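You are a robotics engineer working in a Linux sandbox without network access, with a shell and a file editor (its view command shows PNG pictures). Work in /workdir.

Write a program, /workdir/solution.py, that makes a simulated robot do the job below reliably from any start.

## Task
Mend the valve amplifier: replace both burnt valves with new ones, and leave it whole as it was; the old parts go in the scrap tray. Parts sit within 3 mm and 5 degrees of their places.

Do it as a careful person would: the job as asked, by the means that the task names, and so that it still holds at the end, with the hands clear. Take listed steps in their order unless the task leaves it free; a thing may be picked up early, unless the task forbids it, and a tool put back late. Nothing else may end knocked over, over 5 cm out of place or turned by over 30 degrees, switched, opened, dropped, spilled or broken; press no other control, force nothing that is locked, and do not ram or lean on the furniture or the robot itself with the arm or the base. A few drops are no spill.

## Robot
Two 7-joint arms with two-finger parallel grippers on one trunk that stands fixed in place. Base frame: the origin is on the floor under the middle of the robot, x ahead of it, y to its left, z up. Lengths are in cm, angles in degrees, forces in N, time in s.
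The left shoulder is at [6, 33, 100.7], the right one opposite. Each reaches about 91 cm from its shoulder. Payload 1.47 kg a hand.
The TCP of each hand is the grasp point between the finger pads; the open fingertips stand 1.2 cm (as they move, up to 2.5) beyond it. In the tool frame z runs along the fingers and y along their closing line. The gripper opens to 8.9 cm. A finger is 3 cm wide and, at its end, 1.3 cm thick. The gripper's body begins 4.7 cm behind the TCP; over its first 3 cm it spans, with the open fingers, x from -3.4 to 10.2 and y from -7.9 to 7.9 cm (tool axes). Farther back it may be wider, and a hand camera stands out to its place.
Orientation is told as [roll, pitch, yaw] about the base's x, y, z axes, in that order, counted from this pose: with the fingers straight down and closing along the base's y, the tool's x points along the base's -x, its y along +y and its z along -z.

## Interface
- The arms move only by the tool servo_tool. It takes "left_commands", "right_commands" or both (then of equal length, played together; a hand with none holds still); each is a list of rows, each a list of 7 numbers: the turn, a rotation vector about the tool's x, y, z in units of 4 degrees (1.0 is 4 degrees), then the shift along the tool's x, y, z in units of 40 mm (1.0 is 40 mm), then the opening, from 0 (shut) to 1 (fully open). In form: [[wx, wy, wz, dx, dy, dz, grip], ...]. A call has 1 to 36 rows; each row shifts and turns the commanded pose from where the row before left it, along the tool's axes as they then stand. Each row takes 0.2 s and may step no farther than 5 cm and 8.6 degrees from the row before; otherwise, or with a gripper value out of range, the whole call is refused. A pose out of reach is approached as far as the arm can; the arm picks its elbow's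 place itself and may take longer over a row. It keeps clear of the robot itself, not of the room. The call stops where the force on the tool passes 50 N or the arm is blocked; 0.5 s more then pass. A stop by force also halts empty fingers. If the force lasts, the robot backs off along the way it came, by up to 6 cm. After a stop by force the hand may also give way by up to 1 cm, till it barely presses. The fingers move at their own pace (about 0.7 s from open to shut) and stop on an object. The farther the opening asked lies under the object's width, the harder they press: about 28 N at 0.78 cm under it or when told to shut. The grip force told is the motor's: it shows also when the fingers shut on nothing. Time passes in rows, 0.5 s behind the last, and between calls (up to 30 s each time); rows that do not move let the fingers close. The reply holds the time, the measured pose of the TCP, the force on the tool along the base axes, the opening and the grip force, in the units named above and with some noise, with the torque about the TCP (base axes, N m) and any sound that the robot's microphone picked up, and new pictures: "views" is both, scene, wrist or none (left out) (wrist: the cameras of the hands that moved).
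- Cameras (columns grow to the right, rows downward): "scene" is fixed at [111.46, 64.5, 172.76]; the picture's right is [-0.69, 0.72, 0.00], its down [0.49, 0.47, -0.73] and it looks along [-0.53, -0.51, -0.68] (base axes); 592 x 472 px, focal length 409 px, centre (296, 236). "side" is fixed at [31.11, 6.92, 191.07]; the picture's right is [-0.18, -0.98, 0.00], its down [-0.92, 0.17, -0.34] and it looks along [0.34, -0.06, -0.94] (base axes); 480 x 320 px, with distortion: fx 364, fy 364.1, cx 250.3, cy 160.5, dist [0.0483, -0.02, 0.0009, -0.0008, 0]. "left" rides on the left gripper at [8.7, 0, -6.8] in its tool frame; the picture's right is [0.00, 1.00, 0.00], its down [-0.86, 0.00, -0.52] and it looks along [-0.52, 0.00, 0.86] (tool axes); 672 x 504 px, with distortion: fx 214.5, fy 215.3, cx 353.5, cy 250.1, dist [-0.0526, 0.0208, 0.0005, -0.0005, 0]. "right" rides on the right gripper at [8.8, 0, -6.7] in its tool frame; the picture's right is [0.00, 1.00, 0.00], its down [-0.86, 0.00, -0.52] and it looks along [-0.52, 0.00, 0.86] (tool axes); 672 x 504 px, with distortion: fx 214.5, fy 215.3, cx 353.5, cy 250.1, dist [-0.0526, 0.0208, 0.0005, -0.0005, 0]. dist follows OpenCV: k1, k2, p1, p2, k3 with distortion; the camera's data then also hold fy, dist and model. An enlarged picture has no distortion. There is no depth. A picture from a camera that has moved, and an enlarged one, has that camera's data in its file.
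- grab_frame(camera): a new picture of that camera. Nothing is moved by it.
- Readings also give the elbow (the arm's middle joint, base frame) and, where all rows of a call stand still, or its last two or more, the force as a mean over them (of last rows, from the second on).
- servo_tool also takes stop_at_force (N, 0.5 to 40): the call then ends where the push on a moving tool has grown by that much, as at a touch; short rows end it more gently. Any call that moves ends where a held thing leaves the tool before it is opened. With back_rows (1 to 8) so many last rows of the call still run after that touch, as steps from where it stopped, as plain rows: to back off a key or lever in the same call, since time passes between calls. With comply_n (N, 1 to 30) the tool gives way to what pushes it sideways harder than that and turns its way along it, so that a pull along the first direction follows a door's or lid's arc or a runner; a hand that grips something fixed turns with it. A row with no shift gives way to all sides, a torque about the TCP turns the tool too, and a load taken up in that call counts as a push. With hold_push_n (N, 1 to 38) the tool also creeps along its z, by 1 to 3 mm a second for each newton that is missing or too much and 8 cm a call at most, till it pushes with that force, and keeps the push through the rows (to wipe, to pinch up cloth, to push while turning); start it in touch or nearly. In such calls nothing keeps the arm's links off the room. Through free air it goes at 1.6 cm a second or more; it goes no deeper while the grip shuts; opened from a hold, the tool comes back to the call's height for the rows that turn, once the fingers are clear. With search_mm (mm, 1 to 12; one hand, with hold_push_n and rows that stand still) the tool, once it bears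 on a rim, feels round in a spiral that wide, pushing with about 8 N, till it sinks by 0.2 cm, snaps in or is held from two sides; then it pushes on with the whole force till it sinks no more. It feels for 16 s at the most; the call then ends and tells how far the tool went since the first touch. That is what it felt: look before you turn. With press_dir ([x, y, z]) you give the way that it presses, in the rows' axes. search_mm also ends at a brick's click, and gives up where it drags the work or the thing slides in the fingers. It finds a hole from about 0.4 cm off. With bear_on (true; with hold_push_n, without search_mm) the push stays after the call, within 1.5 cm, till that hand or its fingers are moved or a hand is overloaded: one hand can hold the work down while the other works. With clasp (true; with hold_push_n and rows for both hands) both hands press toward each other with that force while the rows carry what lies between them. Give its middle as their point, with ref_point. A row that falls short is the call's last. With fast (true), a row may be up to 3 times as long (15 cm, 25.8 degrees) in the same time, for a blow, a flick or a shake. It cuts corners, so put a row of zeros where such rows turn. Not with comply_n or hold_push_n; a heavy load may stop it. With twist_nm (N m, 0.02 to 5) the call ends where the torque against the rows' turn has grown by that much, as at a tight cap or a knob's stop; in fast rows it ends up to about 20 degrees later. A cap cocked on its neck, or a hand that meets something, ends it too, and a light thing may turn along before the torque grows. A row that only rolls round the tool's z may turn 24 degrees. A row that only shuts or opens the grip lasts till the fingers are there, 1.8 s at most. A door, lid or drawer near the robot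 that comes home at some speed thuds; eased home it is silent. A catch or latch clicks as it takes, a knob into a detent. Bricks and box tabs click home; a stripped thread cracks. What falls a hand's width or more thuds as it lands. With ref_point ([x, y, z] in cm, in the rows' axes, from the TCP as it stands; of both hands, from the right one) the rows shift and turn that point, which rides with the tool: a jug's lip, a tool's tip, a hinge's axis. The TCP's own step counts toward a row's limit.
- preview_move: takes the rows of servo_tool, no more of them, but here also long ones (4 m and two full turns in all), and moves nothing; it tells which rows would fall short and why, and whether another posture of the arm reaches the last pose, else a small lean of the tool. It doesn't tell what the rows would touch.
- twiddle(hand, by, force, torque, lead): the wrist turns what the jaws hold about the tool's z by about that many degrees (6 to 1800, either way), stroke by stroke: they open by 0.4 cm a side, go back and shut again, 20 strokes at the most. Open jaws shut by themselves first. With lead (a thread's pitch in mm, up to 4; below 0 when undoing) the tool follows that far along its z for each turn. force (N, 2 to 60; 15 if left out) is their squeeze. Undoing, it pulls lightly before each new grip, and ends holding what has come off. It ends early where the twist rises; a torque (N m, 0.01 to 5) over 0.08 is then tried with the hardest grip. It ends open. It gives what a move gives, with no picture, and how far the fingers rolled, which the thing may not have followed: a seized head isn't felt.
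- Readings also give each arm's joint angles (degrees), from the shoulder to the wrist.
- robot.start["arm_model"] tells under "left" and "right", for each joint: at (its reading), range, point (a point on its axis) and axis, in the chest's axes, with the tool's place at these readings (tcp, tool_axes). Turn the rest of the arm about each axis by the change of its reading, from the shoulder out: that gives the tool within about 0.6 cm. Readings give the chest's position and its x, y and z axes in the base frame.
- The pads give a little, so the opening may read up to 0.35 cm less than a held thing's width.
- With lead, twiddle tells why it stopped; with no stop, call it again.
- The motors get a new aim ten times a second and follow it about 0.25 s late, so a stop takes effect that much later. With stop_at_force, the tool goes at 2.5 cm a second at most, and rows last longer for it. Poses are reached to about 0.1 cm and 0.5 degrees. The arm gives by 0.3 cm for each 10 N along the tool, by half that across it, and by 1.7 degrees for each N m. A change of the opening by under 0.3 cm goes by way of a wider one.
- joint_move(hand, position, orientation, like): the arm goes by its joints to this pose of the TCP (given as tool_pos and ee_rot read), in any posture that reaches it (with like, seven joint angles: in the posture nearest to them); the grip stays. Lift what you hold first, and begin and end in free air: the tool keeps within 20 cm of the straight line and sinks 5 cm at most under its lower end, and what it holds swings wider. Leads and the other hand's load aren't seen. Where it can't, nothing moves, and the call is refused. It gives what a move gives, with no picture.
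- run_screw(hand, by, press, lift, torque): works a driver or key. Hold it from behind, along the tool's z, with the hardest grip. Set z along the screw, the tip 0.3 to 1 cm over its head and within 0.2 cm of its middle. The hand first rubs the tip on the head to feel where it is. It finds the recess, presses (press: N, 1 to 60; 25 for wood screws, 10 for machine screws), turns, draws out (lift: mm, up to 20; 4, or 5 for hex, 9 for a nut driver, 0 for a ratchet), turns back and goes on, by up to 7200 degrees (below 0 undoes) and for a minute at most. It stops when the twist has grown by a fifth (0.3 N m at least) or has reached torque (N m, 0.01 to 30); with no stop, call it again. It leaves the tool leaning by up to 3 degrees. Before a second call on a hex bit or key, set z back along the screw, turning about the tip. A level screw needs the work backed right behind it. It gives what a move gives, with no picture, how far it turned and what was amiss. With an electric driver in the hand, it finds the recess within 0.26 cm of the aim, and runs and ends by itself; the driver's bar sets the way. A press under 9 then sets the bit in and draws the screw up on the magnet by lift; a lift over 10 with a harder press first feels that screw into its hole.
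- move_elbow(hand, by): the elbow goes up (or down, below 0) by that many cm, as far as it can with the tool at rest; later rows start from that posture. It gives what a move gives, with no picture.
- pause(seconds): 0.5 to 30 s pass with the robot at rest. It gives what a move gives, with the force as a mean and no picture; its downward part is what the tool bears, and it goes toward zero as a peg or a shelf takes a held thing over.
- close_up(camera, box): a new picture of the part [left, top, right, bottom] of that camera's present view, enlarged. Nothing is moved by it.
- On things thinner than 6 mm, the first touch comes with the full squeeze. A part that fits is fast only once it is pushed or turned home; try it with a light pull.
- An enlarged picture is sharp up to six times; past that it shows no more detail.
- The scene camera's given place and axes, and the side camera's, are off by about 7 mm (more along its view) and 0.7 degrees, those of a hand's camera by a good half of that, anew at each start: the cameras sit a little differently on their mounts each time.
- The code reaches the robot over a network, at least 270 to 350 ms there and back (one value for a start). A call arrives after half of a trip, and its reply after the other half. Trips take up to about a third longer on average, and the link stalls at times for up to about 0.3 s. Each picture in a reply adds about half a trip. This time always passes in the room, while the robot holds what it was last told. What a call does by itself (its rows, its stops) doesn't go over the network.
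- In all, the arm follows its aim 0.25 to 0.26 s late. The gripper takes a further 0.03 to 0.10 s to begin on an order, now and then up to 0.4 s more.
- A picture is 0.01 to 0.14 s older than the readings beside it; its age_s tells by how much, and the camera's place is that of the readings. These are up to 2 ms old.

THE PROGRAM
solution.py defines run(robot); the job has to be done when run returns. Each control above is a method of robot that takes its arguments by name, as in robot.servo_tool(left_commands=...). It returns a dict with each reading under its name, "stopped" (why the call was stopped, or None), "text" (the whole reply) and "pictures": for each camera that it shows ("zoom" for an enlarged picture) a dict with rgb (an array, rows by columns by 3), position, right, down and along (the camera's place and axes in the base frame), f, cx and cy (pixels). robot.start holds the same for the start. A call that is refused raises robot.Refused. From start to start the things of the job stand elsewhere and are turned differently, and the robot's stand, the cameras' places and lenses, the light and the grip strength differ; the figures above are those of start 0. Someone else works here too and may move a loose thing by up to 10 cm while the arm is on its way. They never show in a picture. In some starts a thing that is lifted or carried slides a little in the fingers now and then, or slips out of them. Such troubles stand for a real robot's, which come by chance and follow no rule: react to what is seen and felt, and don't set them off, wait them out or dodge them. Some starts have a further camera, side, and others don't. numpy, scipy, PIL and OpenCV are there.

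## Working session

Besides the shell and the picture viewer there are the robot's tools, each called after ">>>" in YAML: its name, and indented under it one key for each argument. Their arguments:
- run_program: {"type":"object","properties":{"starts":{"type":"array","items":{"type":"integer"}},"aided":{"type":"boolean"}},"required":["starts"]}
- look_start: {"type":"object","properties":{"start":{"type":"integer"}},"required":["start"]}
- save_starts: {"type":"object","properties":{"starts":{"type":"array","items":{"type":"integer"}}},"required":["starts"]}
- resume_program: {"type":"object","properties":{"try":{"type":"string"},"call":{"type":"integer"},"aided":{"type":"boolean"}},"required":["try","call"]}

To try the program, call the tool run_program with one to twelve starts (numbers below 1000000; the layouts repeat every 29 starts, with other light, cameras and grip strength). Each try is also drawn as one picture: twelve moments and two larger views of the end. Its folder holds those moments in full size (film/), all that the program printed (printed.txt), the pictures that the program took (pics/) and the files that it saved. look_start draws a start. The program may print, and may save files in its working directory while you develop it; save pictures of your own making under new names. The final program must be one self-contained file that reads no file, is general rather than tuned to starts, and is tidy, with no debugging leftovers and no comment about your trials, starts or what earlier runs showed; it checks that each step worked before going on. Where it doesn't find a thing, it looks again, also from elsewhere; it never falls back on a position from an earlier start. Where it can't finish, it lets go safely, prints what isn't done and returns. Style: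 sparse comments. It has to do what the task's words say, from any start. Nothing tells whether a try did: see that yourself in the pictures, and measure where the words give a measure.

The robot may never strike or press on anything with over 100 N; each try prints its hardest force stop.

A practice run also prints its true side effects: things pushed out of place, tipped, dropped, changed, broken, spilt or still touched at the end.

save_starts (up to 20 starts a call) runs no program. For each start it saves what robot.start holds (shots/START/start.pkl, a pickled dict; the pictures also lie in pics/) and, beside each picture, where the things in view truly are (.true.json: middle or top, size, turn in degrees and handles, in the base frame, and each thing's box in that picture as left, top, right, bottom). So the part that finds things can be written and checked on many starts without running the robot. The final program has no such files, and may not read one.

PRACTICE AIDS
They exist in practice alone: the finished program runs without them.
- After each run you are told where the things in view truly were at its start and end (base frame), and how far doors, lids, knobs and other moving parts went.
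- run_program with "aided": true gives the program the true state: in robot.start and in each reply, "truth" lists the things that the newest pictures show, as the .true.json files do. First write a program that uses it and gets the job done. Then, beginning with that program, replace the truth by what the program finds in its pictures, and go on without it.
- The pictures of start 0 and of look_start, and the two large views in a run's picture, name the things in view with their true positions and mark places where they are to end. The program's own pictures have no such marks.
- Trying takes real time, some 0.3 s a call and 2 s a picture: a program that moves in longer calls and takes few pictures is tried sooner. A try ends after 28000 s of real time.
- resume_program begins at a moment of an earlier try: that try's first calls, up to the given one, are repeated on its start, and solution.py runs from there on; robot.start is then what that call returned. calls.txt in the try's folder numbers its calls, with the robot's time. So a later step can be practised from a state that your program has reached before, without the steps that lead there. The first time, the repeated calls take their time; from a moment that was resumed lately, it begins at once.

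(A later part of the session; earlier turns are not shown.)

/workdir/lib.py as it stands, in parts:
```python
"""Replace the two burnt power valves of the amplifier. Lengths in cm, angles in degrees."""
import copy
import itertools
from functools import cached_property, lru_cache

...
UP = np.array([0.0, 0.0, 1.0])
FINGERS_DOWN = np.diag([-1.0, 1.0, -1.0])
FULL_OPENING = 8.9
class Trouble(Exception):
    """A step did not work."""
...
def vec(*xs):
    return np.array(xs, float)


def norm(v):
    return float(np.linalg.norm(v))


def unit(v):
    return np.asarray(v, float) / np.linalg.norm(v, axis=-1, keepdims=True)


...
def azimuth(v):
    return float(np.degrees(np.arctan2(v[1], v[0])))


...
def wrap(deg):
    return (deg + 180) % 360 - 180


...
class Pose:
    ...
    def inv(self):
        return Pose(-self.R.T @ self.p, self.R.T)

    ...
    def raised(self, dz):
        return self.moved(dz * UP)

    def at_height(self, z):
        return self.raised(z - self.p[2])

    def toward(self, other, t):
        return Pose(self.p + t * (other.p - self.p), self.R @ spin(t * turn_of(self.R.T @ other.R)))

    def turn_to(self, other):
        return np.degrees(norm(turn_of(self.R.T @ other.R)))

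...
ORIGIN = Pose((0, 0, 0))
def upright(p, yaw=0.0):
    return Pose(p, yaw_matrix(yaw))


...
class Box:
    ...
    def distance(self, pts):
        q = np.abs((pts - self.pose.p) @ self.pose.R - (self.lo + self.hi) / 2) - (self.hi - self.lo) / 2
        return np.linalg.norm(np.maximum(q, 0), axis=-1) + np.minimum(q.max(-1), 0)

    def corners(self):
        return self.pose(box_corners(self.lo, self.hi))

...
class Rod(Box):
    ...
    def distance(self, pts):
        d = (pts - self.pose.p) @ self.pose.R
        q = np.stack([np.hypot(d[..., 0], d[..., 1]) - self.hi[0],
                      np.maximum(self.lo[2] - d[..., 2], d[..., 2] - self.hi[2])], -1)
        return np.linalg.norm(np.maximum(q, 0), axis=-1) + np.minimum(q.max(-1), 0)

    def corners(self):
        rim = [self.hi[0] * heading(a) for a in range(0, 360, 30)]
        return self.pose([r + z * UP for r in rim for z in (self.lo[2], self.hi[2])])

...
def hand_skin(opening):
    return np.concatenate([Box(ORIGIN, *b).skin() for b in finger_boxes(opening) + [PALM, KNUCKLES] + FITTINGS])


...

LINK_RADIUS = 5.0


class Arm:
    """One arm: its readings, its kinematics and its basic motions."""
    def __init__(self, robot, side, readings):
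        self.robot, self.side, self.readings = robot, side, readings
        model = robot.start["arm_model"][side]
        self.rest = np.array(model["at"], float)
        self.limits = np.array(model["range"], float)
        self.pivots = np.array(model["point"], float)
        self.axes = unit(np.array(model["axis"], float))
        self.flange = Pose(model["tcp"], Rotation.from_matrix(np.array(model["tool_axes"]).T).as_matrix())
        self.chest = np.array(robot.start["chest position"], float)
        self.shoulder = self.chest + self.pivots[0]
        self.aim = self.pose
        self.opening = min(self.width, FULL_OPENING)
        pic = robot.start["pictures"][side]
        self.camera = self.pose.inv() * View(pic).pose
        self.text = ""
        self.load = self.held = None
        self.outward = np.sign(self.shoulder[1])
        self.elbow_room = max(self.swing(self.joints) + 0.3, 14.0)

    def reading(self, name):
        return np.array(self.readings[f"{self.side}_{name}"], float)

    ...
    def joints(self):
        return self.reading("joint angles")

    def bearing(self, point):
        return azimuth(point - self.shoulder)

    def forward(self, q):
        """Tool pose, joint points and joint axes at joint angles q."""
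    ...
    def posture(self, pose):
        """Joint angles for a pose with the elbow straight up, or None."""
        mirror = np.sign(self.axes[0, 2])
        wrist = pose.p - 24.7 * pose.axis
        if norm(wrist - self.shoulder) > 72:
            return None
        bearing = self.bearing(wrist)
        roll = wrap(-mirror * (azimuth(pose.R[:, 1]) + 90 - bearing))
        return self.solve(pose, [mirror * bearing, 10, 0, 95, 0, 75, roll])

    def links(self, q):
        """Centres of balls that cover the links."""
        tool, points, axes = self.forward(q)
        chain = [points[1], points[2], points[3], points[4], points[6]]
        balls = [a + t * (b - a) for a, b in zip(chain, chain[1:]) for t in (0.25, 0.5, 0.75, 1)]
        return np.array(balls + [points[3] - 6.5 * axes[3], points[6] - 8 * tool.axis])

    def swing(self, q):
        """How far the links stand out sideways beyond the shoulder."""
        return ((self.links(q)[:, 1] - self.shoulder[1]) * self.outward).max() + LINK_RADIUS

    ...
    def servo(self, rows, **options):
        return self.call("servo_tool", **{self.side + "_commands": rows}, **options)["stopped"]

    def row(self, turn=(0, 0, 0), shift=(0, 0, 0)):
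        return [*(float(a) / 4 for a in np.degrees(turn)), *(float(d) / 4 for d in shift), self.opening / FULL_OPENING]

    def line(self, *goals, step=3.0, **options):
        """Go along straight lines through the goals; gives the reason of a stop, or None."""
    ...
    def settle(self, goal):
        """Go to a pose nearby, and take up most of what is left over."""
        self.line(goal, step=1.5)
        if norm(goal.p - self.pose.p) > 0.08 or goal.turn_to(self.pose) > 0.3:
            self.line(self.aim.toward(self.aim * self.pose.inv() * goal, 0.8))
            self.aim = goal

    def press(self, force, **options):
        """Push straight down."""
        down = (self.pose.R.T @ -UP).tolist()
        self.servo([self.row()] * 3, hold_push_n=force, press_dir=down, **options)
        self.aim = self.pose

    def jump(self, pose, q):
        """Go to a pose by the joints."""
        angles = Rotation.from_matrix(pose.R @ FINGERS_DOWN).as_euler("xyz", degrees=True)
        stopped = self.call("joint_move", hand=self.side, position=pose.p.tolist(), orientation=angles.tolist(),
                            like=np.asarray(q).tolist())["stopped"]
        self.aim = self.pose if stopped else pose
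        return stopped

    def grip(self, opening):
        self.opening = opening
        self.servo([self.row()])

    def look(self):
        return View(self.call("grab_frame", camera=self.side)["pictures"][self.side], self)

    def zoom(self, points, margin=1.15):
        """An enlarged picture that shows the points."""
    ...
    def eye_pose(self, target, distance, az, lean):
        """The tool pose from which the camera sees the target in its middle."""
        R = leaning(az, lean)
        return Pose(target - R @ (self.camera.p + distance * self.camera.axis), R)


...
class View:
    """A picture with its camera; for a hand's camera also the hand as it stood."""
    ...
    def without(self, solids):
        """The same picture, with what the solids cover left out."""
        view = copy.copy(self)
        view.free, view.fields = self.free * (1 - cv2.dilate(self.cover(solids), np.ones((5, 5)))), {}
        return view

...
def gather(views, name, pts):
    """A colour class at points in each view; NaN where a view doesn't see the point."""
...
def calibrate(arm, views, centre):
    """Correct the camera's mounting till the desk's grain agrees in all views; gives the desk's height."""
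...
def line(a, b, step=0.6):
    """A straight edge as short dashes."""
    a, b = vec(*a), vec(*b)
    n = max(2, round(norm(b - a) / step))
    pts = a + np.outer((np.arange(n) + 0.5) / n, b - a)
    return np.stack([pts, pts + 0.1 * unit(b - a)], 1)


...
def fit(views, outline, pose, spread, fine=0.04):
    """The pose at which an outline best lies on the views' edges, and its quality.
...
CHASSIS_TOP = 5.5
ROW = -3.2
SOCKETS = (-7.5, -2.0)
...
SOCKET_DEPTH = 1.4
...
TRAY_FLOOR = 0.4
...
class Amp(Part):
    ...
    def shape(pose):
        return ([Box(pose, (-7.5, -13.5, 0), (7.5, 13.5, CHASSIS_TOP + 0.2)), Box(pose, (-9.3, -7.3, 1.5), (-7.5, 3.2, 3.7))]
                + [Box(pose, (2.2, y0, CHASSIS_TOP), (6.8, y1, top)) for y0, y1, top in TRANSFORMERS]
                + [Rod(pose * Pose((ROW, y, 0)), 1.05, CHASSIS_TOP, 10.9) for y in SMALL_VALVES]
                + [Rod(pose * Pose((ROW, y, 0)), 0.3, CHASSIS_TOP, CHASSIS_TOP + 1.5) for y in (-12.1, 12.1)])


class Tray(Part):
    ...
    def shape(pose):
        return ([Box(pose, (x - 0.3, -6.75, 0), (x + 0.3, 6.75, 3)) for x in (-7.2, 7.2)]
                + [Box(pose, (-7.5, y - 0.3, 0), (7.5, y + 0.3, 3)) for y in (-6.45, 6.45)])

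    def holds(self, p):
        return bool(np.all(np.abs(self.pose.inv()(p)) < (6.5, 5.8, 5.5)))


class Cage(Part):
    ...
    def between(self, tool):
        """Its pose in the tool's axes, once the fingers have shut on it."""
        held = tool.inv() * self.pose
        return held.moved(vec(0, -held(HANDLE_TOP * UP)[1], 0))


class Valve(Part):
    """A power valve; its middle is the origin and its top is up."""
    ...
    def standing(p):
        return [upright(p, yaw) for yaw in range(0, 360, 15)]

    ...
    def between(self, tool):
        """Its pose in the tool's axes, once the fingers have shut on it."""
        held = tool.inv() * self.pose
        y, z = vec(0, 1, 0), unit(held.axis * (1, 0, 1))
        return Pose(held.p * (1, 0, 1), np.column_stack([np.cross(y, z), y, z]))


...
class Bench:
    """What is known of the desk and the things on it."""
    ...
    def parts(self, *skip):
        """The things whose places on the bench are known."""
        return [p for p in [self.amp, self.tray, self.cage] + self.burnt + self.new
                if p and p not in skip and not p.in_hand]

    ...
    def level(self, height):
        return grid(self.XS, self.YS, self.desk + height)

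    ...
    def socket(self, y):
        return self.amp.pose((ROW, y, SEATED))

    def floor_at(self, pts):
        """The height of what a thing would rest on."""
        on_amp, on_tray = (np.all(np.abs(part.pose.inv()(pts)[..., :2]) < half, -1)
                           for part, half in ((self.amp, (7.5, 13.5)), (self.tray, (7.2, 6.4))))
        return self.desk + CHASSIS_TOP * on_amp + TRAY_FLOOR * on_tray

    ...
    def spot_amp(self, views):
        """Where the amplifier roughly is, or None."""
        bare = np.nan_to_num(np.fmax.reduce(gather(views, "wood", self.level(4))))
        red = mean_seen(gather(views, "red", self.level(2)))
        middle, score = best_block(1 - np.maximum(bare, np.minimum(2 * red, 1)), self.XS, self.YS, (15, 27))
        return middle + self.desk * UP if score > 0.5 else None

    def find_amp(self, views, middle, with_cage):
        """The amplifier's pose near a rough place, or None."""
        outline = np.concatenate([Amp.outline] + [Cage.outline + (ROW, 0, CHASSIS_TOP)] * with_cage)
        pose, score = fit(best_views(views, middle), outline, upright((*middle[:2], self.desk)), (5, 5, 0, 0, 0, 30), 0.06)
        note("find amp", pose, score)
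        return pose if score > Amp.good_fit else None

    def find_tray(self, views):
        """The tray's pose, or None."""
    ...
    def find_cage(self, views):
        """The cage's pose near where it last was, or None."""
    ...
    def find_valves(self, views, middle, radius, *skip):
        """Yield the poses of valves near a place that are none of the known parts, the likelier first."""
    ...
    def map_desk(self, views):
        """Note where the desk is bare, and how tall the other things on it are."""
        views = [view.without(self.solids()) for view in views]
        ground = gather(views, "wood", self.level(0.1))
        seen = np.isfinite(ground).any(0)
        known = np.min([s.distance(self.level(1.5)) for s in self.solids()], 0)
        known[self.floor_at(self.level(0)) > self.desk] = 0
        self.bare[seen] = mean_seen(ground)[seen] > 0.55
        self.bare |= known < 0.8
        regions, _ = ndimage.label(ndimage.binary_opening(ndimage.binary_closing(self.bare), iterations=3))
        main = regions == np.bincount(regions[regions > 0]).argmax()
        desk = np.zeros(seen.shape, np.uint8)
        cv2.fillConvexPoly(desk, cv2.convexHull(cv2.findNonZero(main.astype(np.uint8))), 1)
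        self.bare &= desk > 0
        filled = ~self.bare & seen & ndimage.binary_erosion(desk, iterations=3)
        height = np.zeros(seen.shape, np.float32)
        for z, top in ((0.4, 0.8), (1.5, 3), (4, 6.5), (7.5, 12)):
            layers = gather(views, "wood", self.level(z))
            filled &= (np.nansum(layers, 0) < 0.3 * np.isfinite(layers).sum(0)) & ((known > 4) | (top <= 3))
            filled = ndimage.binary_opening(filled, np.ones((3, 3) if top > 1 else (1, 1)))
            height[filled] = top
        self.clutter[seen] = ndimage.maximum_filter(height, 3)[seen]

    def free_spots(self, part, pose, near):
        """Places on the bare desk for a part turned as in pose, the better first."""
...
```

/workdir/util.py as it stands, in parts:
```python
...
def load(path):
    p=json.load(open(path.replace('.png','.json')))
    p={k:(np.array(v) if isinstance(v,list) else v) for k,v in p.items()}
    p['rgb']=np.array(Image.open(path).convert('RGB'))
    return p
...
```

View /workdir/v/m1.png

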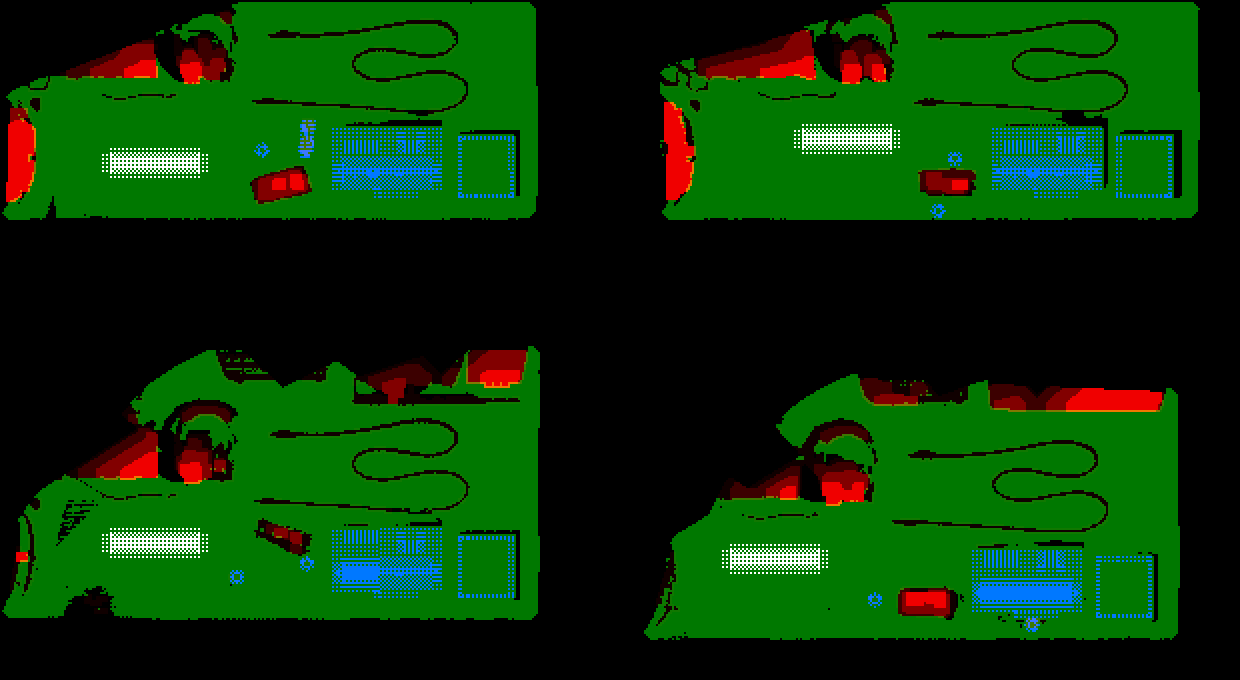

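```bash
cd /workdir && python3 - <<'E'
s=open('src/g_bench.py').read()
s=s.replace("""        for z, top in ((0.4, 0.8), (1.5, 3), (4, 6.5), (7.5, 12)):
            layers = gather(views, "wood", self.level(z))
            filled &= (np.nansum(layers, 0) < 0.3 * np.isfinite(layers).sum(0)) & ((known > 4) | (top <= 3))
            filled = ndimage.binary_opening(filled, np.ones((3, 3) if top > 1 else (1, 1)))
            height[filled] = top
        self.clutter[seen] = ndimage.maximum_filter(height, 3)[seen]
""","""        height = 0.8 * filled
        for z, top in ((1.5, 3), (4.5, 6.5), (8, 12)):
            filled &= np.nansum(gather(views, "wood", self.level(z)), 0) < 0.5
            filled = ndimage.binary_opening(filled & ((known > 4) | (top <= 3)), np.ones((3, 3)))
            height[filled] = top
        self.clutter = np.where(seen | (known < 2), ndimage.maximum_filter(height, 3), self.clutter)
""").replace("        height = np.zeros(seen.shape, np.float32)\n","")
open('src/g_bench.py','w').write(s)
s=open('src/b_arm.py').read()
s=s.replace("""        self.load = self.held = None
""","")
s=s.replace("LINK_RADIUS = 5.0\n","LINK_RADIUS = 5.0\nWRIST = 24.7\n").replace("pose.p - 24.7 * pose.axis","pose.p - WRIST * pose.axis")
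open('src/b_arm.py','w').write(s)
E
cat > src/h_hand.py <<'E'


# ---------------------------------------------------------------- hands at the bench

class Hand(Arm):
    """An arm that moves among the things on the bench, looks at them and handles them."""

    def __init__(self, robot, side, readings, bench):
        super().__init__(robot, side, readings)
        self.bench = bench
        self.load = self.held = None

    def body(self):
        """Points on the hand and its load, in the tool's axes."""
        skin = hand_skin(round(self.width, 1))
        return np.concatenate([skin, self.held(self.load.skin)]) if self.load else skin

    def reach(self, pose):
        """Joint angles for a pose at which the links keep clear of the robot and the room, or None."""
        q = self.posture(pose) if norm((pose.p - WRIST * pose.axis - self.shoulder)[:2]) > 20 else None
        if q is None or self.swing(q) > self.elbow_room:
            return None
        gap = self.bench.gap(self.links(q)[8:], self.bench.solids(), LINK_RADIUS + 2)
        return q if gap > LINK_RADIUS + 1 else None

    def move(self, *goals, **options):
        """Go along straight lines, where nothing should be in the way."""
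        stopped = self.line(*goals, **options)
        self.check_load(stopped)
        if stopped:
            raise Trouble(f"the {self.side} hand was stopped: {stopped}")

    def glide(self, goal, margin=1.5):
        """Go to a pose by the lowest way that clears everything."""
        start, body, solids = self.aim, self.body(), self.bench.solids()
        marks = [start, goal]
        if start.turn_to(goal) > 60 and self.posture(goal) is not None:
            marks.insert(1, Pose((start.p + goal.p) / 2, self.forward((self.joints + self.posture(goal)) / 2)[0].R))
        way = [start]
        for a, b in zip(marks, marks[1:]):
            n = int(max(norm((b.p - a.p)[:2]) / 2, a.turn_to(b) / 5)) + 1
            way += [a.toward(b, k / n) for k in range(1, n + 1)]
        heights = []
        for pose in way:
            heights.append(pose.p[2])
            while self.bench.gap(pose.at_height(heights[-1])(body), solids) < margin and heights[-1] < self.bench.ceiling + 25:
                heights[-1] += 0.5
        heights = ndimage.maximum_filter1d(heights, 3)
        heights = np.minimum(np.maximum.accumulate(heights), np.maximum.accumulate(heights[::-1])[::-1])
        way = [pose.at_height(z) for pose, z in zip(way, heights)]
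        for leg in ([way[0]], way[1:], [goal]):
            if norm(leg[-1].p - self.aim.p) > 0.05 or len(leg) > 1:
                self.move(*leg, step=2.2)

    def travel(self, goal):
        """Go to a pose; the empty hand goes far by its joints, high over the bench."""
        body = self.body()
        start, end = (p.raised(max(0, self.bench.ceiling + 5.5 - p(body)[:, 2].min())) for p in (self.aim, goal))
        q = self.reach(end)
        if self.load or q is None or (norm(goal.p - self.aim.p) < 15 and self.aim.turn_to(goal) < 25):
            return self.glide(goal)
        if start.p[2] > self.aim.p[2]:
            self.move(start)
        stopped = self.jump(end, q)
        if stopped:
            raise Trouble(f"the {self.side} hand was stopped: {stopped}")
        if end.p[2] > goal.p[2]:
            self.move(goal)

    def park(self):
        self.travel(Pose(self.shoulder + vec(27, 0, 20), FINGERS_DOWN))

    def survey(self, target, distance, turn, lean):
        """A picture of a place from about this side of it; None if no such pose can be reached."""
        for share, tilt in itertools.product((1, 0.8, 1.2, 0.6, 0.3), (lean, 10, 0, 25, 40)):
            pose = self.eye_pose(target, distance, self.bearing(target) + share * turn, tilt)
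            if self.reach(pose) is not None and self.bench.gap(pose(self.body()), self.bench.solids(), 5) > 4:
                self.travel(pose)
                return self.look()
        return None

    def survey_round(self, target, distance=27):
        views = [self.survey(target, distance, turn, lean) for turn, lean in ((-90, 5), (0, 25), (90, 5))]
        return [view for view in views if view]

    def choose(self, options, part, rise):
        """Yield those (cost, tool pose) options that have room round a part and are in reach, the better first."""
        skin, others = hand_skin(part.opening), self.bench.solids(part)
        rooms = [self.bench.gap(pose(skin), others, 1.5) for _, pose in options]
        rolls = [abs(wrap(azimuth(pose.R[:, 1]) + 90 - self.bearing(pose.p))) for _, pose in options]
        costs = [cost - room + roll / 500 for (cost, _), room, roll in zip(options, rooms, rolls)]
        for k in np.argsort(costs):
            pose = options[k][1]
            if rooms[k] > 0.15 and self.reach(pose) is not None and self.reach(pose.raised(rise)) is not None:
                yield pose

    def place_for(self, part, held, places, rise=4.0):
        """Which of some poses suits the hand best for a part held like this; None if none does."""
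        options = [(self.aim.turn_to(tool) / 500, tool) for tool in (place * held.inv() for place in places)]
        return next((tool * held for tool in self.choose(options, part, rise)), None)

    def grasp_for(self, part, *aims):
        """A grasp of a part that lets it be put in one of the poses of the first list that allows any."""
        grasps = list(itertools.islice(self.choose(part.grasps(self.bench.floor_at(part.pose.p)), part, 7), 12))
        for places, grasp in itertools.product(aims, grasps):
            if self.place_for(part, part.between(grasp), places):
                return grasp
        raise Trouble(f"the {part.name} can't be grasped where it is")

    def locate(self, part, spread=None):
        """Look at a part from here and note where it is; tells whether it is there."""
        view = self.zoom(part.corners + 1.2 * unit(part.corners - part.corners.mean(0)))
        pose, score = fit([view], part.outline, part.pose, spread or part.slack)
        note("locate " + part.name, pose, score, part=part)
        if score > part.good_fit:
            self.bench.move(part, pose)
        else:
            part.lost = True
        return not part.lost

    def pick(self, part, grasp):
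        """Shut the fingers on a part, following it where it stands a little elsewhere."""
        grasp = part.pose.inv() * grasp
        self.grip(part.opening)
        for _ in range(3):
            tool = part.pose * grasp
            hover = tool.raised(part.corners[:, 2].max() + 1.5 - tool(hand_skin(part.opening))[:, 2].min())
            self.travel(hover)
            if not self.locate(part):
                raise Trouble(f"the {part.name} is not where it was")
            if norm((part.pose * grasp).p - tool.p) < 0.6:
                break
        tool = part.pose * grasp
        self.move(tool.at_height(hover.p[2]))
        self.move(tool, step=0.5, stop_at_force=5)
        seen = part.pose
        if not self.locate(part) or norm(part.pose.p - seen.p) > 0.7:
            raise Trouble(f"the {part.name} is not between the fingers")
        self.settle(part.pose * grasp)
        self.grip(0)
        if abs(self.width - part.width) > 0.35:
            part.lost = True
            raise Trouble(f"the fingers missed the {part.name}")
        self.load, self.held = part, part.between(self.pose)
        part.in_hand, part.on_amp = True, False

    def check_load(self, stopped=None):
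        """Note where the load is; it is lost if it has left the fingers."""
        part = self.load
        if part and (self.width < part.width - 0.5 or "left the tool" in (stopped or "")):
            part.pose, part.lost = self.pose * self.held, True
            part.pose = part.pose.raised(self.bench.floor_at(part.pose.p) - part.corners[:, 2].min())
            self.load, part.in_hand = None, False
            raise Trouble(f"the {part.name} slipped out of the fingers")
        if part:
            part.pose = self.pose * self.held

    def look_at_load(self):
        """See how the load sits in the fingers."""
        part = self.load
        self.check_load()
        view = self.zoom(part.corners + 0.8 * unit(part.corners - part.corners.mean(0)))
        pose, score = fit([view], part.outline, part.pose, part.play)
        if score < part.good_fit:
            pose, score = fit([view], part.outline, part.pose, 2.5 * np.array(part.play))
        note("in hand " + part.name, pose, score, (self.held.inv() * self.pose.inv() * pose).p, part=part)
        if score > part.good_fit:
            self.held, part.pose = self.pose.inv() * pose, pose
        return score > part.good_fit

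    def look_at_amp(self):
        amp = self.bench.amp
        hiding = [s for part in [self.load] + self.bench.parts(amp) if part for s in part.solids]
        pose, score = fit([self.look().without(hiding)], amp.outline, amp.pose, amp.slack)
        note("amp", pose, score, part=amp)
        if score > amp.good_fit:
            self.bench.move(amp, pose)
        return score > amp.good_fit

    def carry(self, place):
        self.travel(place * self.held.inv())

    def line_up(self, place):
        """Bring the load to a pose near by, looking at how it sits till that no longer changes."""
        for _ in range(3):
            before = self.held
            self.look_at_load()
            self.settle(place * self.held.inv())
            if norm(before.p - self.held.p) < 0.4 and before.turn_to(self.held) < 3:
                break
        self.check_load()

    def lower(self, place, force):
        """Lower the load till it touches; gives how far over the place it then is."""
        tool = place * self.held.inv()
        stopped = self.line(tool.raised(-0.8), step=0.2, stop_at_force=force)
        self.check_load(stopped)
        note("lowered", None, stopped, self.load.pose.p - place.p, part=self.load)
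        return self.load.pose.p[2] - place.p[2]

    def let_go(self):
        """Open the fingers and draw them up clear of what they held."""
        part, self.load = self.load, None
        self.grip(part.opening if part else FULL_OPENING / 2)
        if part:
            part.in_hand = False
        self.rise()

    def rise(self, margin=1.5):
        body, solids, lift = self.body(), self.bench.solids(), 0.0
        while lift < 20 and self.bench.gap(self.aim.raised(lift)(body), solids) < margin:
            lift += 0.5
        if lift:
            self.move(self.aim.raised(lift), step=1.5)

    def set_down(self, place):
        """Put the load on a level floor, and see that it is there."""
        part = self.load
        self.line_up(place.raised(1.2))
        if abs(self.lower(place, 3.5)) > 0.6:
            self.move(self.aim.raised(2))
            raise Trouble(f"the {part.name} did not come to rest where it should")
        part.pose = upright((*part.pose.p[:2], place.p[2]), part.pose.yaw)
        self.let_go()
        if not self.locate(part):
            raise Trouble(f"the {part.name} is not where it was put")
E
cat > src/i_job.py <<'E'


# ---------------------------------------------------------------- the job

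TRIES = 8
# Views of the bench: place from the amplifier, distance, turn from the arm's bearing, lean.
SURVEYS = {"right": [((-2, -16), 32, 0, 25), ((-2, -14), 34, 75, 0), ((-2, -10), 34, -90, 5), ((4, -12), 32, 30, 15)],
           "left": [((-9, 4), 36, 0, 25), ((-4, 14), 37, -100, 0), ((-2, 14), 37, 100, 0), ((-8, 28), 35, 0, 25),
                    ((-4, 40), 37, -100, 0), ((-6, 56), 35, 0, 25)]}


class Job:
    def __init__(self, robot):
        self.robot, self.bench = robot, Bench()
        readings = dict(robot.start)
        self.left, self.right = (Hand(robot, side, readings, self.bench) for side in ("left", "right"))
        self.first_views = [View(pic) for pic in robot.start["pictures"].values()]
        self.seat = Pose((ROW, 0, CHASSIS_TOP))
        self.fitting = None
        self.active = None

    def steps(self):
        return ([("finding the parts", self.find_parts), ("taking the cage off", self.take_cage_off)]
                + [(f"scrapping burnt valve {k + 1}", partial(self.scrap, k)) for k in (0, 1)]
                + [("checking the scrap tray", self.check_tray)]
                + [(f"fitting new valve {k + 1}", partial(self.fit_valve, y)) for k, y in enumerate(SOCKETS)]
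                + [("putting the cage back", self.put_cage_back)])

    def run(self):
        todo = self.steps()
        while todo and self.attempt(*todo[0]):
            todo.pop(0)
        for hand in (self.left, self.right):
            self.attempt(f"clearing the {hand.side} hand", partial(self.clear, hand))
        print("Not done: " + "; ".join(name for name, _ in todo) if todo else "The amplifier is mended.")

    def attempt(self, name, step):
        """Do a step, beginning it again from how things stand whenever it goes wrong."""
        for again in range(TRIES):
            try:
                if again and self.active and not self.active.load:
                    self.active.let_go()
                note("== " + name)
                step()
                return True
            except (Trouble, self.robot.Refused) as trouble:
                print(f"{name}: {trouble}")
                note(f"!! {name}: {trouble}")
        return False

    def use(self, hand):
        """Make this hand the working one, with the other out of its way."""
        if self.active not in (hand, None):
            self.active.park()
        self.active = hand
        return hand

    def clear(self, hand):
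        if hand.load:
            self.use(hand)
            self.put_aside(hand)
        hand.park()

    # ------------------------------------------------------------ looking

    def survey(self, hand, middle):
        self.use(hand).grip(FULL_OPENING)
        views = [hand.survey(middle + vec(*offset, 0), *way) for offset, *way in SURVEYS[hand.side]]
        return [view for view in views if view]

    def find_parts(self):
        bench = self.bench
        middle = bench.spot_amp(self.first_views)
        self.first_views = []
        if middle is None:
            views = [self.use(hand).survey(vec(50, y, bench.desk), 45, 0, 10)
                     for hand, y in ((self.right, -25), (self.right, -5), (self.left, 5), (self.left, 30))]
            middle = bench.spot_amp([view for view in views if view])
        if middle is None:
            raise Trouble("the amplifier is not in view")
        views = {}
        for hand in (self.right, self.left):
            views[hand] = self.survey(hand, middle)
            bench.desk = calibrate(hand, views[hand], middle)
            note("desk", None, bench.desk, len(views[hand]), hand.camera.p)
        both = views[self.left] + views[self.right]
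        amp, tray = bench.find_amp(both, middle, True), bench.find_tray(both)
        if not (amp and tray):
            raise Trouble("the amplifier and the tray were not both found")
        bench.amp, bench.tray = Amp("amplifier", amp), Tray("scrap tray", tray)
        bench.cage = Cage("cage", amp * self.seat, on_amp=True)
        bench.burnt = [Valve("burnt valve", upright(bench.socket(y)), on_amp=True) for y in SOCKETS]
        bench.new = []
        bench.map_desk(both)
        bench.new = [Valve("new valve", pose) for pose in itertools.islice(bench.find_valves(both, amp.p, 75), 2)]
        if len(bench.new) < 2:
            raise Trouble("two new valves were not found")
        bench.map_desk(both)

    def search(self, hand, part):
        """Look for a lost part round where it last was, then all over the bench."""
        bench, last = self.bench, part.pose.p
        self.use(hand).grip(FULL_OPENING)
        views = hand.survey_round(last)
        for radius in (18, 120):
            if radius > 18:
                views += self.survey(hand, bench.amp.pose.p)
            if part is bench.cage:
                pose = bench.find_cage(views)
            else:
                found = bench.find_valves(views, last, radius, part)
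                pose = next((p for p in found if part in bench.burnt or not bench.tray.holds(p.p)), None)
            if pose:
                bench.move(part, pose)
                bench.map_desk(views)
                return
        raise Trouble(f"the {part.name} was not found")

    # ------------------------------------------------------------ handling

    def spots(self, part, near):
        """Poses in which a part can be put aside, as lists of equally good ones."""
        bench = self.bench
        if part is bench.cage:
            turned = bench.amp.pose
            return [[Pose(p, turned.R)] for p in bench.free_spots(part, turned, near)]
        return [Valve.standing(p + 4.5 * UP) for p in bench.free_spots(part, ORIGIN, near)]

    def put_aside(self, hand):
        part = hand.load
        places = (hand.place_for(part, hand.held, poses, 12) for poses in self.spots(part, part.pose.p))
        place = next(filter(None, places), None)
        if not place:
            raise Trouble(f"there is no free place for the {part.name}")
        hand.carry(place.raised(2))
        hand.set_down(place)

    def take_cage_off(self):
        hand, bench, cage = self.use(self.left), self.bench, self.bench.cage
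        if not hand.load:
            if cage.lost:
                self.search(hand, cage)
            if bench.amp.pose.inv()(cage.pose.p)[2] < 1 and cage.pose.tilt < 5:
                return
            seated = cage.on_amp
            hand.pick(cage, hand.grasp_for(cage, [bench.amp.pose * self.seat]))
            if hand.look_at_load() and hand.look_at_amp() and seated:
                note("seat", bench.amp.pose.inv() * cage.pose)
        self.lift_cage(hand)
        self.put_aside(hand)

    def lift_cage(self, hand):
        """Draw the cage straight up off the valves, if it is over them."""
        seat = self.bench.amp.pose * self.seat
        if norm((hand.load.pose.p - seat.p)[:2]) > 4 or hand.load.pose.p[2] > seat.p[2] + 9:
            return
        hand.move(hand.aim.raised(max(0, seat.p[2] + 2.2 - hand.load.corners[:, 2].min())), step=1)
        hand.move(seat.at_height(hand.load.pose.p[2]) * hand.held.inv(), step=1)
        hand.move(seat.raised(9.5) * hand.held.inv(), step=1.5)

    def tray_places(self, valve):
        bench = self.bench
        spots = [bench.tray.pose((x, y, TRAY_FLOOR + 4.5)) for x in (0, -3.5, 3.5) for y in (-2.8, 2.8)]
        others = [s for v in bench.burnt if v is not valve for s in v.solids]
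        return [Valve.standing(p) for p in spots if min(s.distance(p - vec(0, 0, 3)) for s in others) > 2.6]

    def scrap(self, index):
        hand, bench, valve = self.use(self.right), self.bench, self.bench.burnt[index]
        if not hand.load:
            if valve.lost:
                self.search(hand, valve)
            if bench.tray.holds(valve.pose.p):
                return
            hand.pick(valve, hand.grasp_for(valve, *self.tray_places(valve)))
            hand.move(hand.aim.raised(SOCKET_DEPTH + 1.6), step=0.3)
        for _ in range(3):
            places = (hand.place_for(valve, hand.held, poses) for poses in self.tray_places(valve))
            place = next(filter(None, places), None)
            if not place:
                raise Trouble("there is no place in the tray that the hand can reach")
            hand.carry(place.raised(4.5))
            before = bench.tray.pose
            self.look_at_tray(hand)
            if norm(bench.tray.pose.p - before.p) < 0.6:
                return hand.set_down(place)
        raise Trouble("the tray keeps changing its place")

    def look_at_tray(self, hand):
        bench, tray = self.bench, self.bench.tray
        view = hand.look()
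        hiding = [s for part in bench.burnt for s in part.solids]
        pose, score = fit([view.without(hiding)], tray.outline, tray.pose, (1.2, 1.2, 0, 0, 0, 8), 0.08)
        note("tray", pose, score, part=tray)
        if score < tray.good_fit:
            pose = bench.find_tray(hand.survey_round(tray.pose.p, 32))
        if not pose:
            raise Trouble("the tray is not in view")
        bench.move(tray, pose)

    def check_tray(self):
        hand, bench = self.use(self.right), self.bench
        if not hand.load and hand.survey(bench.tray.pose.p + 4 * UP, 24, 45, 10):
            self.look_at_tray(hand)
            for valve in bench.burnt:
                hand.locate(valve)
        for index in (0, 1):
            self.scrap(index)

    def fit_valve(self, y):
        hand, bench = self.use(self.left), self.bench
        self.fitting = valve = self.fitting or min((v for v in bench.new if not v.on_amp),
                                                   key=lambda v: (v.stands, norm(v.pose.p - bench.socket(y))))
        while True:
            if not hand.load:
                if valve.lost:
                    self.search(hand, valve)
                aside = self.spots(valve, valve.pose.p)[:3]
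                hand.pick(valve, hand.grasp_for(valve, Valve.standing(bench.socket(y)), *aside))
                hand.move(hand.aim.raised(SOCKET_DEPTH + 1.6), step=0.6)
                hand.look_at_load()
            place = hand.place_for(valve, hand.held, Valve.standing(bench.socket(y)), 7)
            if place:
                break
            self.put_aside(hand)
        self.plug(hand, y, place.yaw)
        self.fitting = None

    def plug(self, hand, y, yaw):
        """Push the held valve home in a socket, try it, let go and look at it."""
        bench, valve = self.bench, hand.load
        hand.carry(upright(bench.socket(y), yaw).raised(SOCKET_DEPTH + 2))
        hand.look_at_amp()
        place = upright(bench.socket(y), yaw)
        hand.line_up(place.raised(SOCKET_DEPTH + 0.8))
        if hand.lower(place, 8) > 0.6:
            hand.press(10, search_mm=5)
        hand.press(12)
        hand.look_at_load()
        note("pushed", None, valve.pose.p - place.p, part=valve)
        if valve.pose.p[2] - place.p[2] > 0.4 or not hand.holds_fast():
            hand.move(hand.aim.raised(SOCKET_DEPTH + 1.6), step=0.3)
            raise Trouble("the valve did not go home")
        valve.pose = place
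        hand.let_go()
        if not hand.locate(valve, (0.5, 0.5, 0, 0, 0, 0)) or norm(valve.pose.p - place.p) > 0.3:
            raise Trouble("the valve does not sit in its socket")
        valve.on_amp = True

    def put_cage_back(self):
        hand, bench, cage = self.use(self.left), self.bench, self.bench.cage
        if not hand.load:
            if cage.lost:
                self.search(hand, cage)
            hand.pick(cage, hand.grasp_for(cage, [bench.amp.pose * self.seat]))
            hand.move(hand.aim.raised(2), step=1)
            hand.look_at_load()
        if norm((cage.pose.p - bench.amp.pose(self.seat.p))[:2]) > 2.5:
            hand.carry((bench.amp.pose * self.seat).raised(10))
            hand.look_at_amp()
            hand.line_up((bench.amp.pose * self.seat).raised(9.5))
        hand.move((bench.amp.pose * self.seat).raised(2.2) * hand.held.inv(), step=0.5, stop_at_force=6)
        hand.look_at_amp()
        place = bench.amp.pose * self.seat
        hand.line_up(place.raised(2.0))
        if hand.lower(place, 6) > 0.5:
            hand.press(8, search_mm=5)
            hand.check_load()
        if cage.pose.p[2] - place.p[2] > 0.5:
            hand.move(hand.aim.raised(1.2))
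            raise Trouble("the cage did not go down over its pins")
        cage.pose = place
        hand.let_go()
        if not hand.locate(cage, (0.6, 0.6, 0.8, 4, 4, 3)) or np.abs(cage.corners - cage_corners(place)).max() > 0.5:
            raise Trouble("the cage does not sit on the amplifier")
        cage.on_amp = True


def cage_corners(pose):
    return np.concatenate([s.corners() for s in Cage.shape(pose)])


def run(robot):
    Job(robot).run()
E
python3 - <<'E'
s=open('/workdir/src/a_geom.py').read()
s=s.replace("from functools import cached_property, lru_cache","from functools import cached_property, lru_cache, partial")
open('/workdir/src/a_geom.py','w').write(s)
s=open('/workdir/src/h_hand.py').read()
s=s.replace('''    def let_go(self):''','''    def holds_fast(self):
        """Whether the load stays put under a light pull; the hand is left at ease."""
        home, pulls = self.aim, []
        for lift in (0.1, 0.2, 0.3, 0.4, 0.5):
            self.servo_to(home.raised(lift))
            pulls.append(-self.reading("contact_force")[2])
            if pulls[-1] > 2.5:
                break
        note("pull", None, np.array(pulls))
        self.line(home)
        return pulls[-1] > 2.5

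    def servo_to(self, pose):
        self.line(pose)
        self.servo([self.row()] * 3)

    def let_go(self):''')
open('/workdir/src/h_hand.py','w').write(s)
E
cat > src/dev.py <<'E'


import pickle as _pk, time as _tm
np.set_printoptions(precision=2, suppress=True, linewidth=170)
_S = {'truth': [], 'n': 0, 'replies': [], 'log': None, 't': 0}
def things(r, name): return [t for t in r.get('truth', []) if t['name'] == name and 'centre' in t]
def _w(s):
    if _S['log'] is None: _S['log'] = open(_S.get('path', 'log.txt'), 'w')
    _S['log'].write(s + '\n'); _S['log'].flush()
def _err(part, pose):
    name = {'new valve': 'power valve', 'cage': 'valve cage', 'amplifier': 'valve amplifier'}.get(part.name, part.name)
    mid = pose((0, 0, {'valve cage': 5.72, 'valve amplifier': 5.83, 'scrap tray': 1.5}.get(name, 0)))
    ts = things(_S, name)
    if not ts: return ''
    t = min(ts, key=lambda t: norm(t['centre'] - mid))
    return ' ERR %s true yaw %s tilt %s' % (mid - t['centre'], t['yaw'], t['tilt'])
def note(tag, pose=None, *more, part=None):
    w = '' if pose is None else '%s yaw %.1f tilt %.1f az %.0f' % (pose.p, pose.yaw, pose.tilt, azimuth(pose.axis))
    e = _err(part, pose or part.pose) if part else ''
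    _w('# %s %s %s%s' % (tag, w, ' '.join(str(round(float(m), 2) if isinstance(m, (float, np.floating)) else m) for m in more), e))
_call0 = Arm.call
def _call(self, name, **k):
    try: r = _call0(self, name, **k)
    except Exception as e:
        _w('   REFUSED %s %s' % (name, str(e)[:200])); raise
    _S['n'] += 1
    if r.get('truth'): _S['truth'] = r['truth']
    _S['replies'].append((name, k, {a: ({c: {x: y for x, y in p.items() if x != 'rgb'} for c, p in b.items()} if a == 'pictures' else b) for a, b in r.items()}))
    if name not in ('grab_frame', 'close_up'):
        rows = k.get(self.side + '_commands', [])
        opt = {a: b for a, b in k.items() if a in ('stop_at_force', 'hold_push_n', 'search_mm')}
        extra = [l for l in r['text'].split('\n') if any(x in l for x in ('heard', 'leant', 'short', 'went', 'sank', 'felt'))]
        P = self.pose
        _w('%4d t%.0f %s %s%s %s az %.0f tl %.0f w %.2f F%s J3 %.0f J7 %.0f sw %.1f %s %s %s' % (_S['n'], r['time_s'], self.side[0].upper(), name[:5], len(rows) or '', P.p, azimuth(P.R[:, 1]) + 90, 180 - P.tilt, self.width,
           np.round(self.reading('contact_force')).astype(int), self.joints[2], self.joints[6], self.swing(self.joints), opt or '', r['stopped'] or '', ' | '.join(extra)[:200]))
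    else: _w('%4d pic %s' % (_S['n'], name))
    return r
Arm.call = _call
if 'Job' in globals():
    _run0 = run
    def run(robot):
        t0 = _tm.process_time()
        try: _run0(robot)
        finally:
            _w('cpu %.0f s' % (_tm.process_time() - t0))
            if 'path' not in _S: _pk.dump({'start': robot.start, 'replies': _S['replies']}, open('replay.pkl', 'wb'))
E
cat > mk.sh <<'E'
#!/bin/bash
cd /workdir
cat src/[a-k]_*.py src/dev.py > lib.py
cp lib.py solution.py
[ -n "$1" ] && cat lib.py src/$1.py > solution.py
python3 -c "import ast;ast.parse(open('solution.py').read())"
E
./mk.sh; python3 -m pyflakes solution.py 2>/dev/null | head; wc -l solution.py
```

```text
1524 solution.py
```

>>> run_program:
  starts: [3]
  aided: true

```text
start 3: the program ran to its end; ended at 99 s after 44 calls; force stops 0; side effects: valve cage is still touched; picture: runs/013_start3/film.png
truly, at the start (base frame, cm): valve cage middle [41.6, -7.0, 86.2], turned -90.0 degrees; small valve middle [41.6, 1.1, 83.0], turned -90.0 degrees; small valve middle [41.6, -3.6, 83.0], turned -90.0 degrees; power valve middle [48.0, 15.7, 79.5], turned 28.0 degrees; power valve middle [44.8, 25.9, 79.5], turned 161.0 degrees; burnt valve middle [41.6, -9.0, 83.9], turned -90.0 degrees; burnt valve middle [41.6, -14.5, 83.9], turned -90.0 degrees; scrap tray top [43.0, -31.5, 75.4], turned -90.0 degrees; valve holder middle [39.0, 18.0, 76.3], turned -90.0 degrees; valve amplifier treble knob middle [36.5, -13.2, 77.6], turned to 150.0 degrees (shut 0.0, open 300.0); valve amplifier middle [44.8, -7.0, 80.8], turned -90.0 degrees; valve amplifier bass knob middle [36.5, -9.1, 77.6], turned to 150.0 degrees (shut 0.0, open 300.0); scrap tray middle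 [43.0, -31.5, 76.5], turned -90.0 degrees; valve amplifier gain knob middle [36.5, -4.9, 77.6], turned to 150.0 degrees (shut 0.0, open 300.0); straight instrument plug middle [59.0, 23.3, 75.6], turned 0.0 degrees; instrument cord middle [67.5, -7.6, 75.3]
truly, at the end (base frame, cm): valve cage middle [41.5, -7.2, 95.9], turned -90.0 degrees; small valve middle [41.6, 1.1, 83.0], turned -90.0 degrees; small valve middle [41.6, -3.6, 83.0], turned -90.0 degrees; power valve middle [48.0, 15.7, 79.5], turned 28.0 degrees; power valve middle [44.8, 25.9, 79.5], turned 161.0 degrees; burnt valve middle [41.6, -9.0, 83.9], turned -90.0 degrees; burnt valve middle [41.6, -14.5, 83.9], turned -90.0 degrees; scrap tray top [43.0, -31.5, 75.4], turned -90.0 degrees; valve amplifier middle [44.8, -7.0, 80.8], turned -90.0 degrees; valve amplifier gain knob middle [36.5, -4.9, 77.6], turned to 150.0 degrees (shut 0.0, open 300.0); valve amplifier bass knob middle [36.5, -9.1, 77.6], turned to 150.0 degrees (shut 0.0, open 300.0); valve amplifier treble knob middle [36.5, -13.2, 77.6], turned to 150.0 degrees (shut 0.0, open 300.0); scrap tray middle [43.0, -31.5, 76.5], turned -90.0 degrees; valve holder middle [39.0, 18.0, 76.3], turned -90.0 degrees; instrument cord middle [67.5, -7.6, 75.3]; straight instrument plug middle [59.0, 23.3, 75.6], turned 0.0 degrees
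truly, parts that move: valve amplifier treble knob turns from 0 (shut) to 300 (open) degrees: 150 at the start, 150 to 150 on the way, 150 at the end; valve amplifier bass knob turns from 0 (shut) to 300 (open) degrees: 150 at the start, 150 to 150 on the way, 150 at the end; valve amplifier gain knob turns from 0 (shut) to 300 (open) degrees: 150 at the start, 150 to 150 on the way, 150 at the end; amplifier treble knob turns from 0 (shut) to 300 (open) degrees: 150 at the start, 150 to 150 on the way, 150 at the end
taking the cage off: there is no free place for the cage
taking the cage off: there is no free place for the cage
taking the cage off: there is no free place for the cage
taking the cage off: there is no free place for the cage
taking the cage off: there is no free place for the cage
taking the cage off: there is no free place for the cage
taking the cage off: there is no free place for the cage
taking the cage off: there is no free place for the cage
clearing the left hand: there is no free place for the cage
clearing the left hand: there is no free place for the cage
clearing the left hand: there is no free place for the cage
clearing the left hand: there is no free place for the cage
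clearing the left hand: there is no free place for the cage
clearing the left hand: there is no free place for the cage
clearing the left hand: there is no free place for the cage
clearing the left hand: there is no free place for the cage
Not done: taking the cage off; scrapping burnt valve 1; scrapping burnt valve 2; checking the scrap tray; fitting new valve 1; fitting new valve 2; putting the cage back
```

```bash
cd /workdir && ls runs/013_start3 runs/013_start3/pics | head -30; head -80 runs/013_start3/log.txt | cut -c1-220; head -5 runs/013_start3/calls.txt | cut -c1-200
```

```text
runs/013_start3:
calls.txt
film
film.png
log.txt
pics
printed.txt
replay.pkl
solution.py

runs/013_start3/pics:
000_left.json
000_left.png
000_right.json
000_right.png
000_scene.json
000_scene.png
000_side.json
000_side.png
005_right.json
005_right.png
009_right.json
009_right.png
014_right.json
014_right.png
020_right.json
020_right.png
026_left.json
026_left.png
029_left.json
# == finding the parts  
   1 t1 R servo1 [ 41.72 -20.   107.34] az 180 tl 0 w 8.88 F[0 0 0] J3 -33 J7 -148 sw 18.6   
   2 t5 R joint [ 40.31 -23.61  99.22] az 15 tl 25 w 8.88 F[ 0  0 -1] J3 0 J7 -1 sw 15.3   
   3 t6 R servo1 [ 40.32 -23.66  97.06] az 16 tl 25 w 8.88 F[0 1 0] J3 0 J7 -1 sw 15.1   
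   4 pic grab_frame
   5 t8 R servo1 [ 40.29 -23.66  99.11] az 16 tl 25 w 8.88 F[-1  0  0] J3 0 J7 -1 sw 15.3   
   6 t10 R joint [ 41.64 -12.22  98.71] az 94 tl 0 w 8.88 F[0 0 0] J3 -2 J7 -63 sw 11.1   
   7 t11 R servo1 [ 41.46 -12.18  97.43] az 94 tl 0 w 8.88 F[0 0 1] J3 -2 J7 -63 sw 11.0   
   8 pic grab_frame
   9 t12 R servo1 [ 41.45 -12.19  98.57] az 94 tl 0 w 8.88 F[1 0 1] J3 -1 J7 -63 sw 11.2   
  10 t16 R joint [ 44.62 -23.25  98.85] az -66 tl 5 w 8.88 F[1 1 0] J3 1 J7 85 sw 11.8   
  11 t17 R servo1 [ 44.59 -23.31  98.15] az -66 tl 5 w 8.88 F[0 0 0] J3 1 J7 85 sw 11.8   
  12 pic grab_frame
  13 t19 R servo1 [ 44.63 -23.27  98.87] az -66 tl 5 w 8.88 F[-1  0  1] J3 1 J7 85 sw 11.8   
  14 t22 R joint [ 49.5  -17.49  99.07] az 48 tl 15 w 8.88 F[-1  0  0] J3 -1 J7 -37 sw 11.5   
  15 t23 R servo1 [ 49.43 -17.47  97.15] az 48 tl 15 w 8.88 F[0 0 0] J3 -1 J7 -38 sw 11.3   
  16 pic grab_frame
# desk  75.15 4 [ 8.2   0.2  -6.37]
  17 t26 R servo1 [ 49.4  -17.49  97.85] az 48 tl 15 w 8.88 F[0 0 0] J3 -1 J7 -38 sw 11.4   
  18 t32 R servo27 [ 33.02 -32.96 120.78] az 180 tl 0 w 8.88 F[0 0 0] J3 -20 J7 -164 sw 20.1   
  19 t34 L servo1 [ 43.99  14.42 104.77] az 180 tl 0 w 8.88 F[0 0 0] J3 -49 J7 -142 sw 13.9   
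  20 t37 L joint [ 34.17  -2.07 101.02] az -51 tl 25 w 8.88 F[ 0 -1  0] J3 1 J7 -0 sw 13.5   
  21 pic grab_frame
  22 t40 L joint [ 32.31   0.05 100.03] az 223 tl 0 w 8.88 F[0 1 0] J3 0 J7 -86 sw 9.0   
  23 pic grab_frame
  24 t45 L joint [46.67 16.33 99.97] az 64 tl 0 w 8.88 F[0 0 0] J3 -0 J7 86 sw 6.4   
  25 pic grab_frame
  26 t48 L joint [ 34.69  21.4  100.05] az -22 tl 25 w 8.88 F[0 1 0] J3 -0 J7 1 sw 14.3   
  27 pic grab_frame
  28 t52 L joint [38.13 22.81 99.99] az 260 tl 0 w 8.88 F[1 0 0] J3 -1 J7 -82 sw 9.4   
  29 pic grab_frame
# desk  74.96 5 [ 8.55  0.02 -6.1 ]
# find amp [44.8  -7.06 74.96] yaw -0.1 tilt 0.0 az -0 0.45
# find tray [ 42.95 -31.71  74.96] yaw 0.4 tilt 0.0 az 0 0.68
# candidate [81.13 36.27 76.39] yaw 90.0 tilt 91.8 az -117 0.15
# candidate [87.58 28.65 76.61] yaw -90.0 tilt 91.9 az 68 0.19
# candidate [69.   51.44 76.7 ] yaw -0.0 tilt 92.0 az -169 0.26
# candidate [86.93 18.9  76.61] yaw 90.0 tilt 92.0 az -88 0.1
# candidate [47.98 15.69 79.45] yaw 0.0 tilt 0.0 az 0 0.57
# candidate [63.5  64.53 76.49] yaw 90.0 tilt 91.9 az -104 0.2
# candidate [44.81 25.9  79.47] yaw 0.0 tilt 0.0 az 0 0.58
# == taking the cage off  
  30 t79 L servo1 [ 38.1   22.82 100.  ] az 260 tl 0 w 4.66 F[ 0 -1  0] J3 -1 J7 -82 sw 9.4   
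  31 t81 L joint [41.62 -6.9  99.95] az -90 tl 15 w 4.66 F[0 0 0] J3 10 J7 -51 sw 4.7   
  32 t83 L servo2 [41.56 -7.05 96.04] az 270 tl 15 w 4.66 F[1 1 0] J3 10 J7 -52 sw 4.6   
  33 pic close_up
# locate cage [41.55 -6.96 80.46] yaw -0.2 tilt 0.0 az -0 0.71 ERR [-0.05  0.04 -0.02] true yaw -90.0 tilt 0
  34 t85 L servo1 [41.52 -6.96 96.06] az 270 tl 15 w 4.66 F[0 0 0] J3 10 J7 -52 sw 4.6   
  35 t87 L servo7 [41.56 -6.93 92.89] az 270 tl 15 w 4.66 F[0 0 0] J3 11 J7 -53 sw 4.4 {'stop_at_force': 5}  
  36 pic close_up
# locate cage [41.57 -6.97 80.46] yaw -0.1 tilt 0.0 az -0 0.7 ERR [-0.03  0.03 -0.02] true yaw -90.0 tilt 0
  37 t90 L servo1 [41.67 -6.88 92.88] az 270 tl 15 w 4.66 F[-1  0  0] J3 11 J7 -53 sw 4.5   
  38 t90 L servo1 [41.55 -6.97 92.9 ] az 270 tl 15 w 4.66 F[0 0 0] J3 11 J7 -54 sw 4.4   
  39 t92 L servo1 [41.56 -6.96 92.9 ] az 270 tl 15 w 1.39 F[1 0 0] J3 11 J7 -54 sw 4.4   
  40 pic close_up
# in hand cage [41.56 -6.9  80.42] yaw -0.3 tilt 0.9 az -91 0.8 [ 0.    0.06 -0.05] ERR [-0.04  0.01 -0.16] true yaw -90.0 tilt 0
  41 pic grab_frame
# amp [44.85 -6.99 74.96] yaw -0.3 tilt 0.0 az -0 0.46 ERR [ 0.05  0.01 -0.01] true yaw -90.0 tilt 0
# seat [-3.29  0.07  5.45] yaw 0.0 tilt 0.9 az -91 
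  42 t96 L servo3 [41.62 -6.94 95.31] az 270 tl 15 w 1.39 F[ 0  0 -3] J3 11 J7 -53 sw 4.6   
  43 t97 L servo1 [41.68 -6.83 95.31] az -90 tl 16 w 1.39 F[ 0 -1 -2] J3 11 J7 -54 sw 4.6   
  44 t99 L servo5 [ 41.57  -7.02 102.51] az 270 tl 16 w 1.39 F[ 0 -1 -3] J3 11 J7 -52 sw 4.8   
# !! taking the cage off: there is no free place for the cage  
# == taking the cage off  
# !! taking the cage off: there is no free place for the cage  
# == taking the cage off  
# !! taking the cage off: there is no free place for the cage  
# == taking the cage off  
# !! taking the cage off: there is no free place for the cage  
# == taking the cage off  
# !! taking the cage off: there is no free place for the cage  
# == taking the cage off  
# !! taking the cage off: there is no free place for the cage  
# == taking the cage off  
# !! taking the cage off: there is no free place for the cage  
# == taking the cage off  
# !! taking the cage off: there is no free place for the cage  
# == clearing the left hand  
# !! clearing the left hand: there is no free place for the cage  
# == clearing the left hand  
1 1.1 s servo_tool
2 5.0 s joint_move
3 6.0 s servo_tool
4 6.3 s grab_frame
5 7.5 s servo_tool
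```

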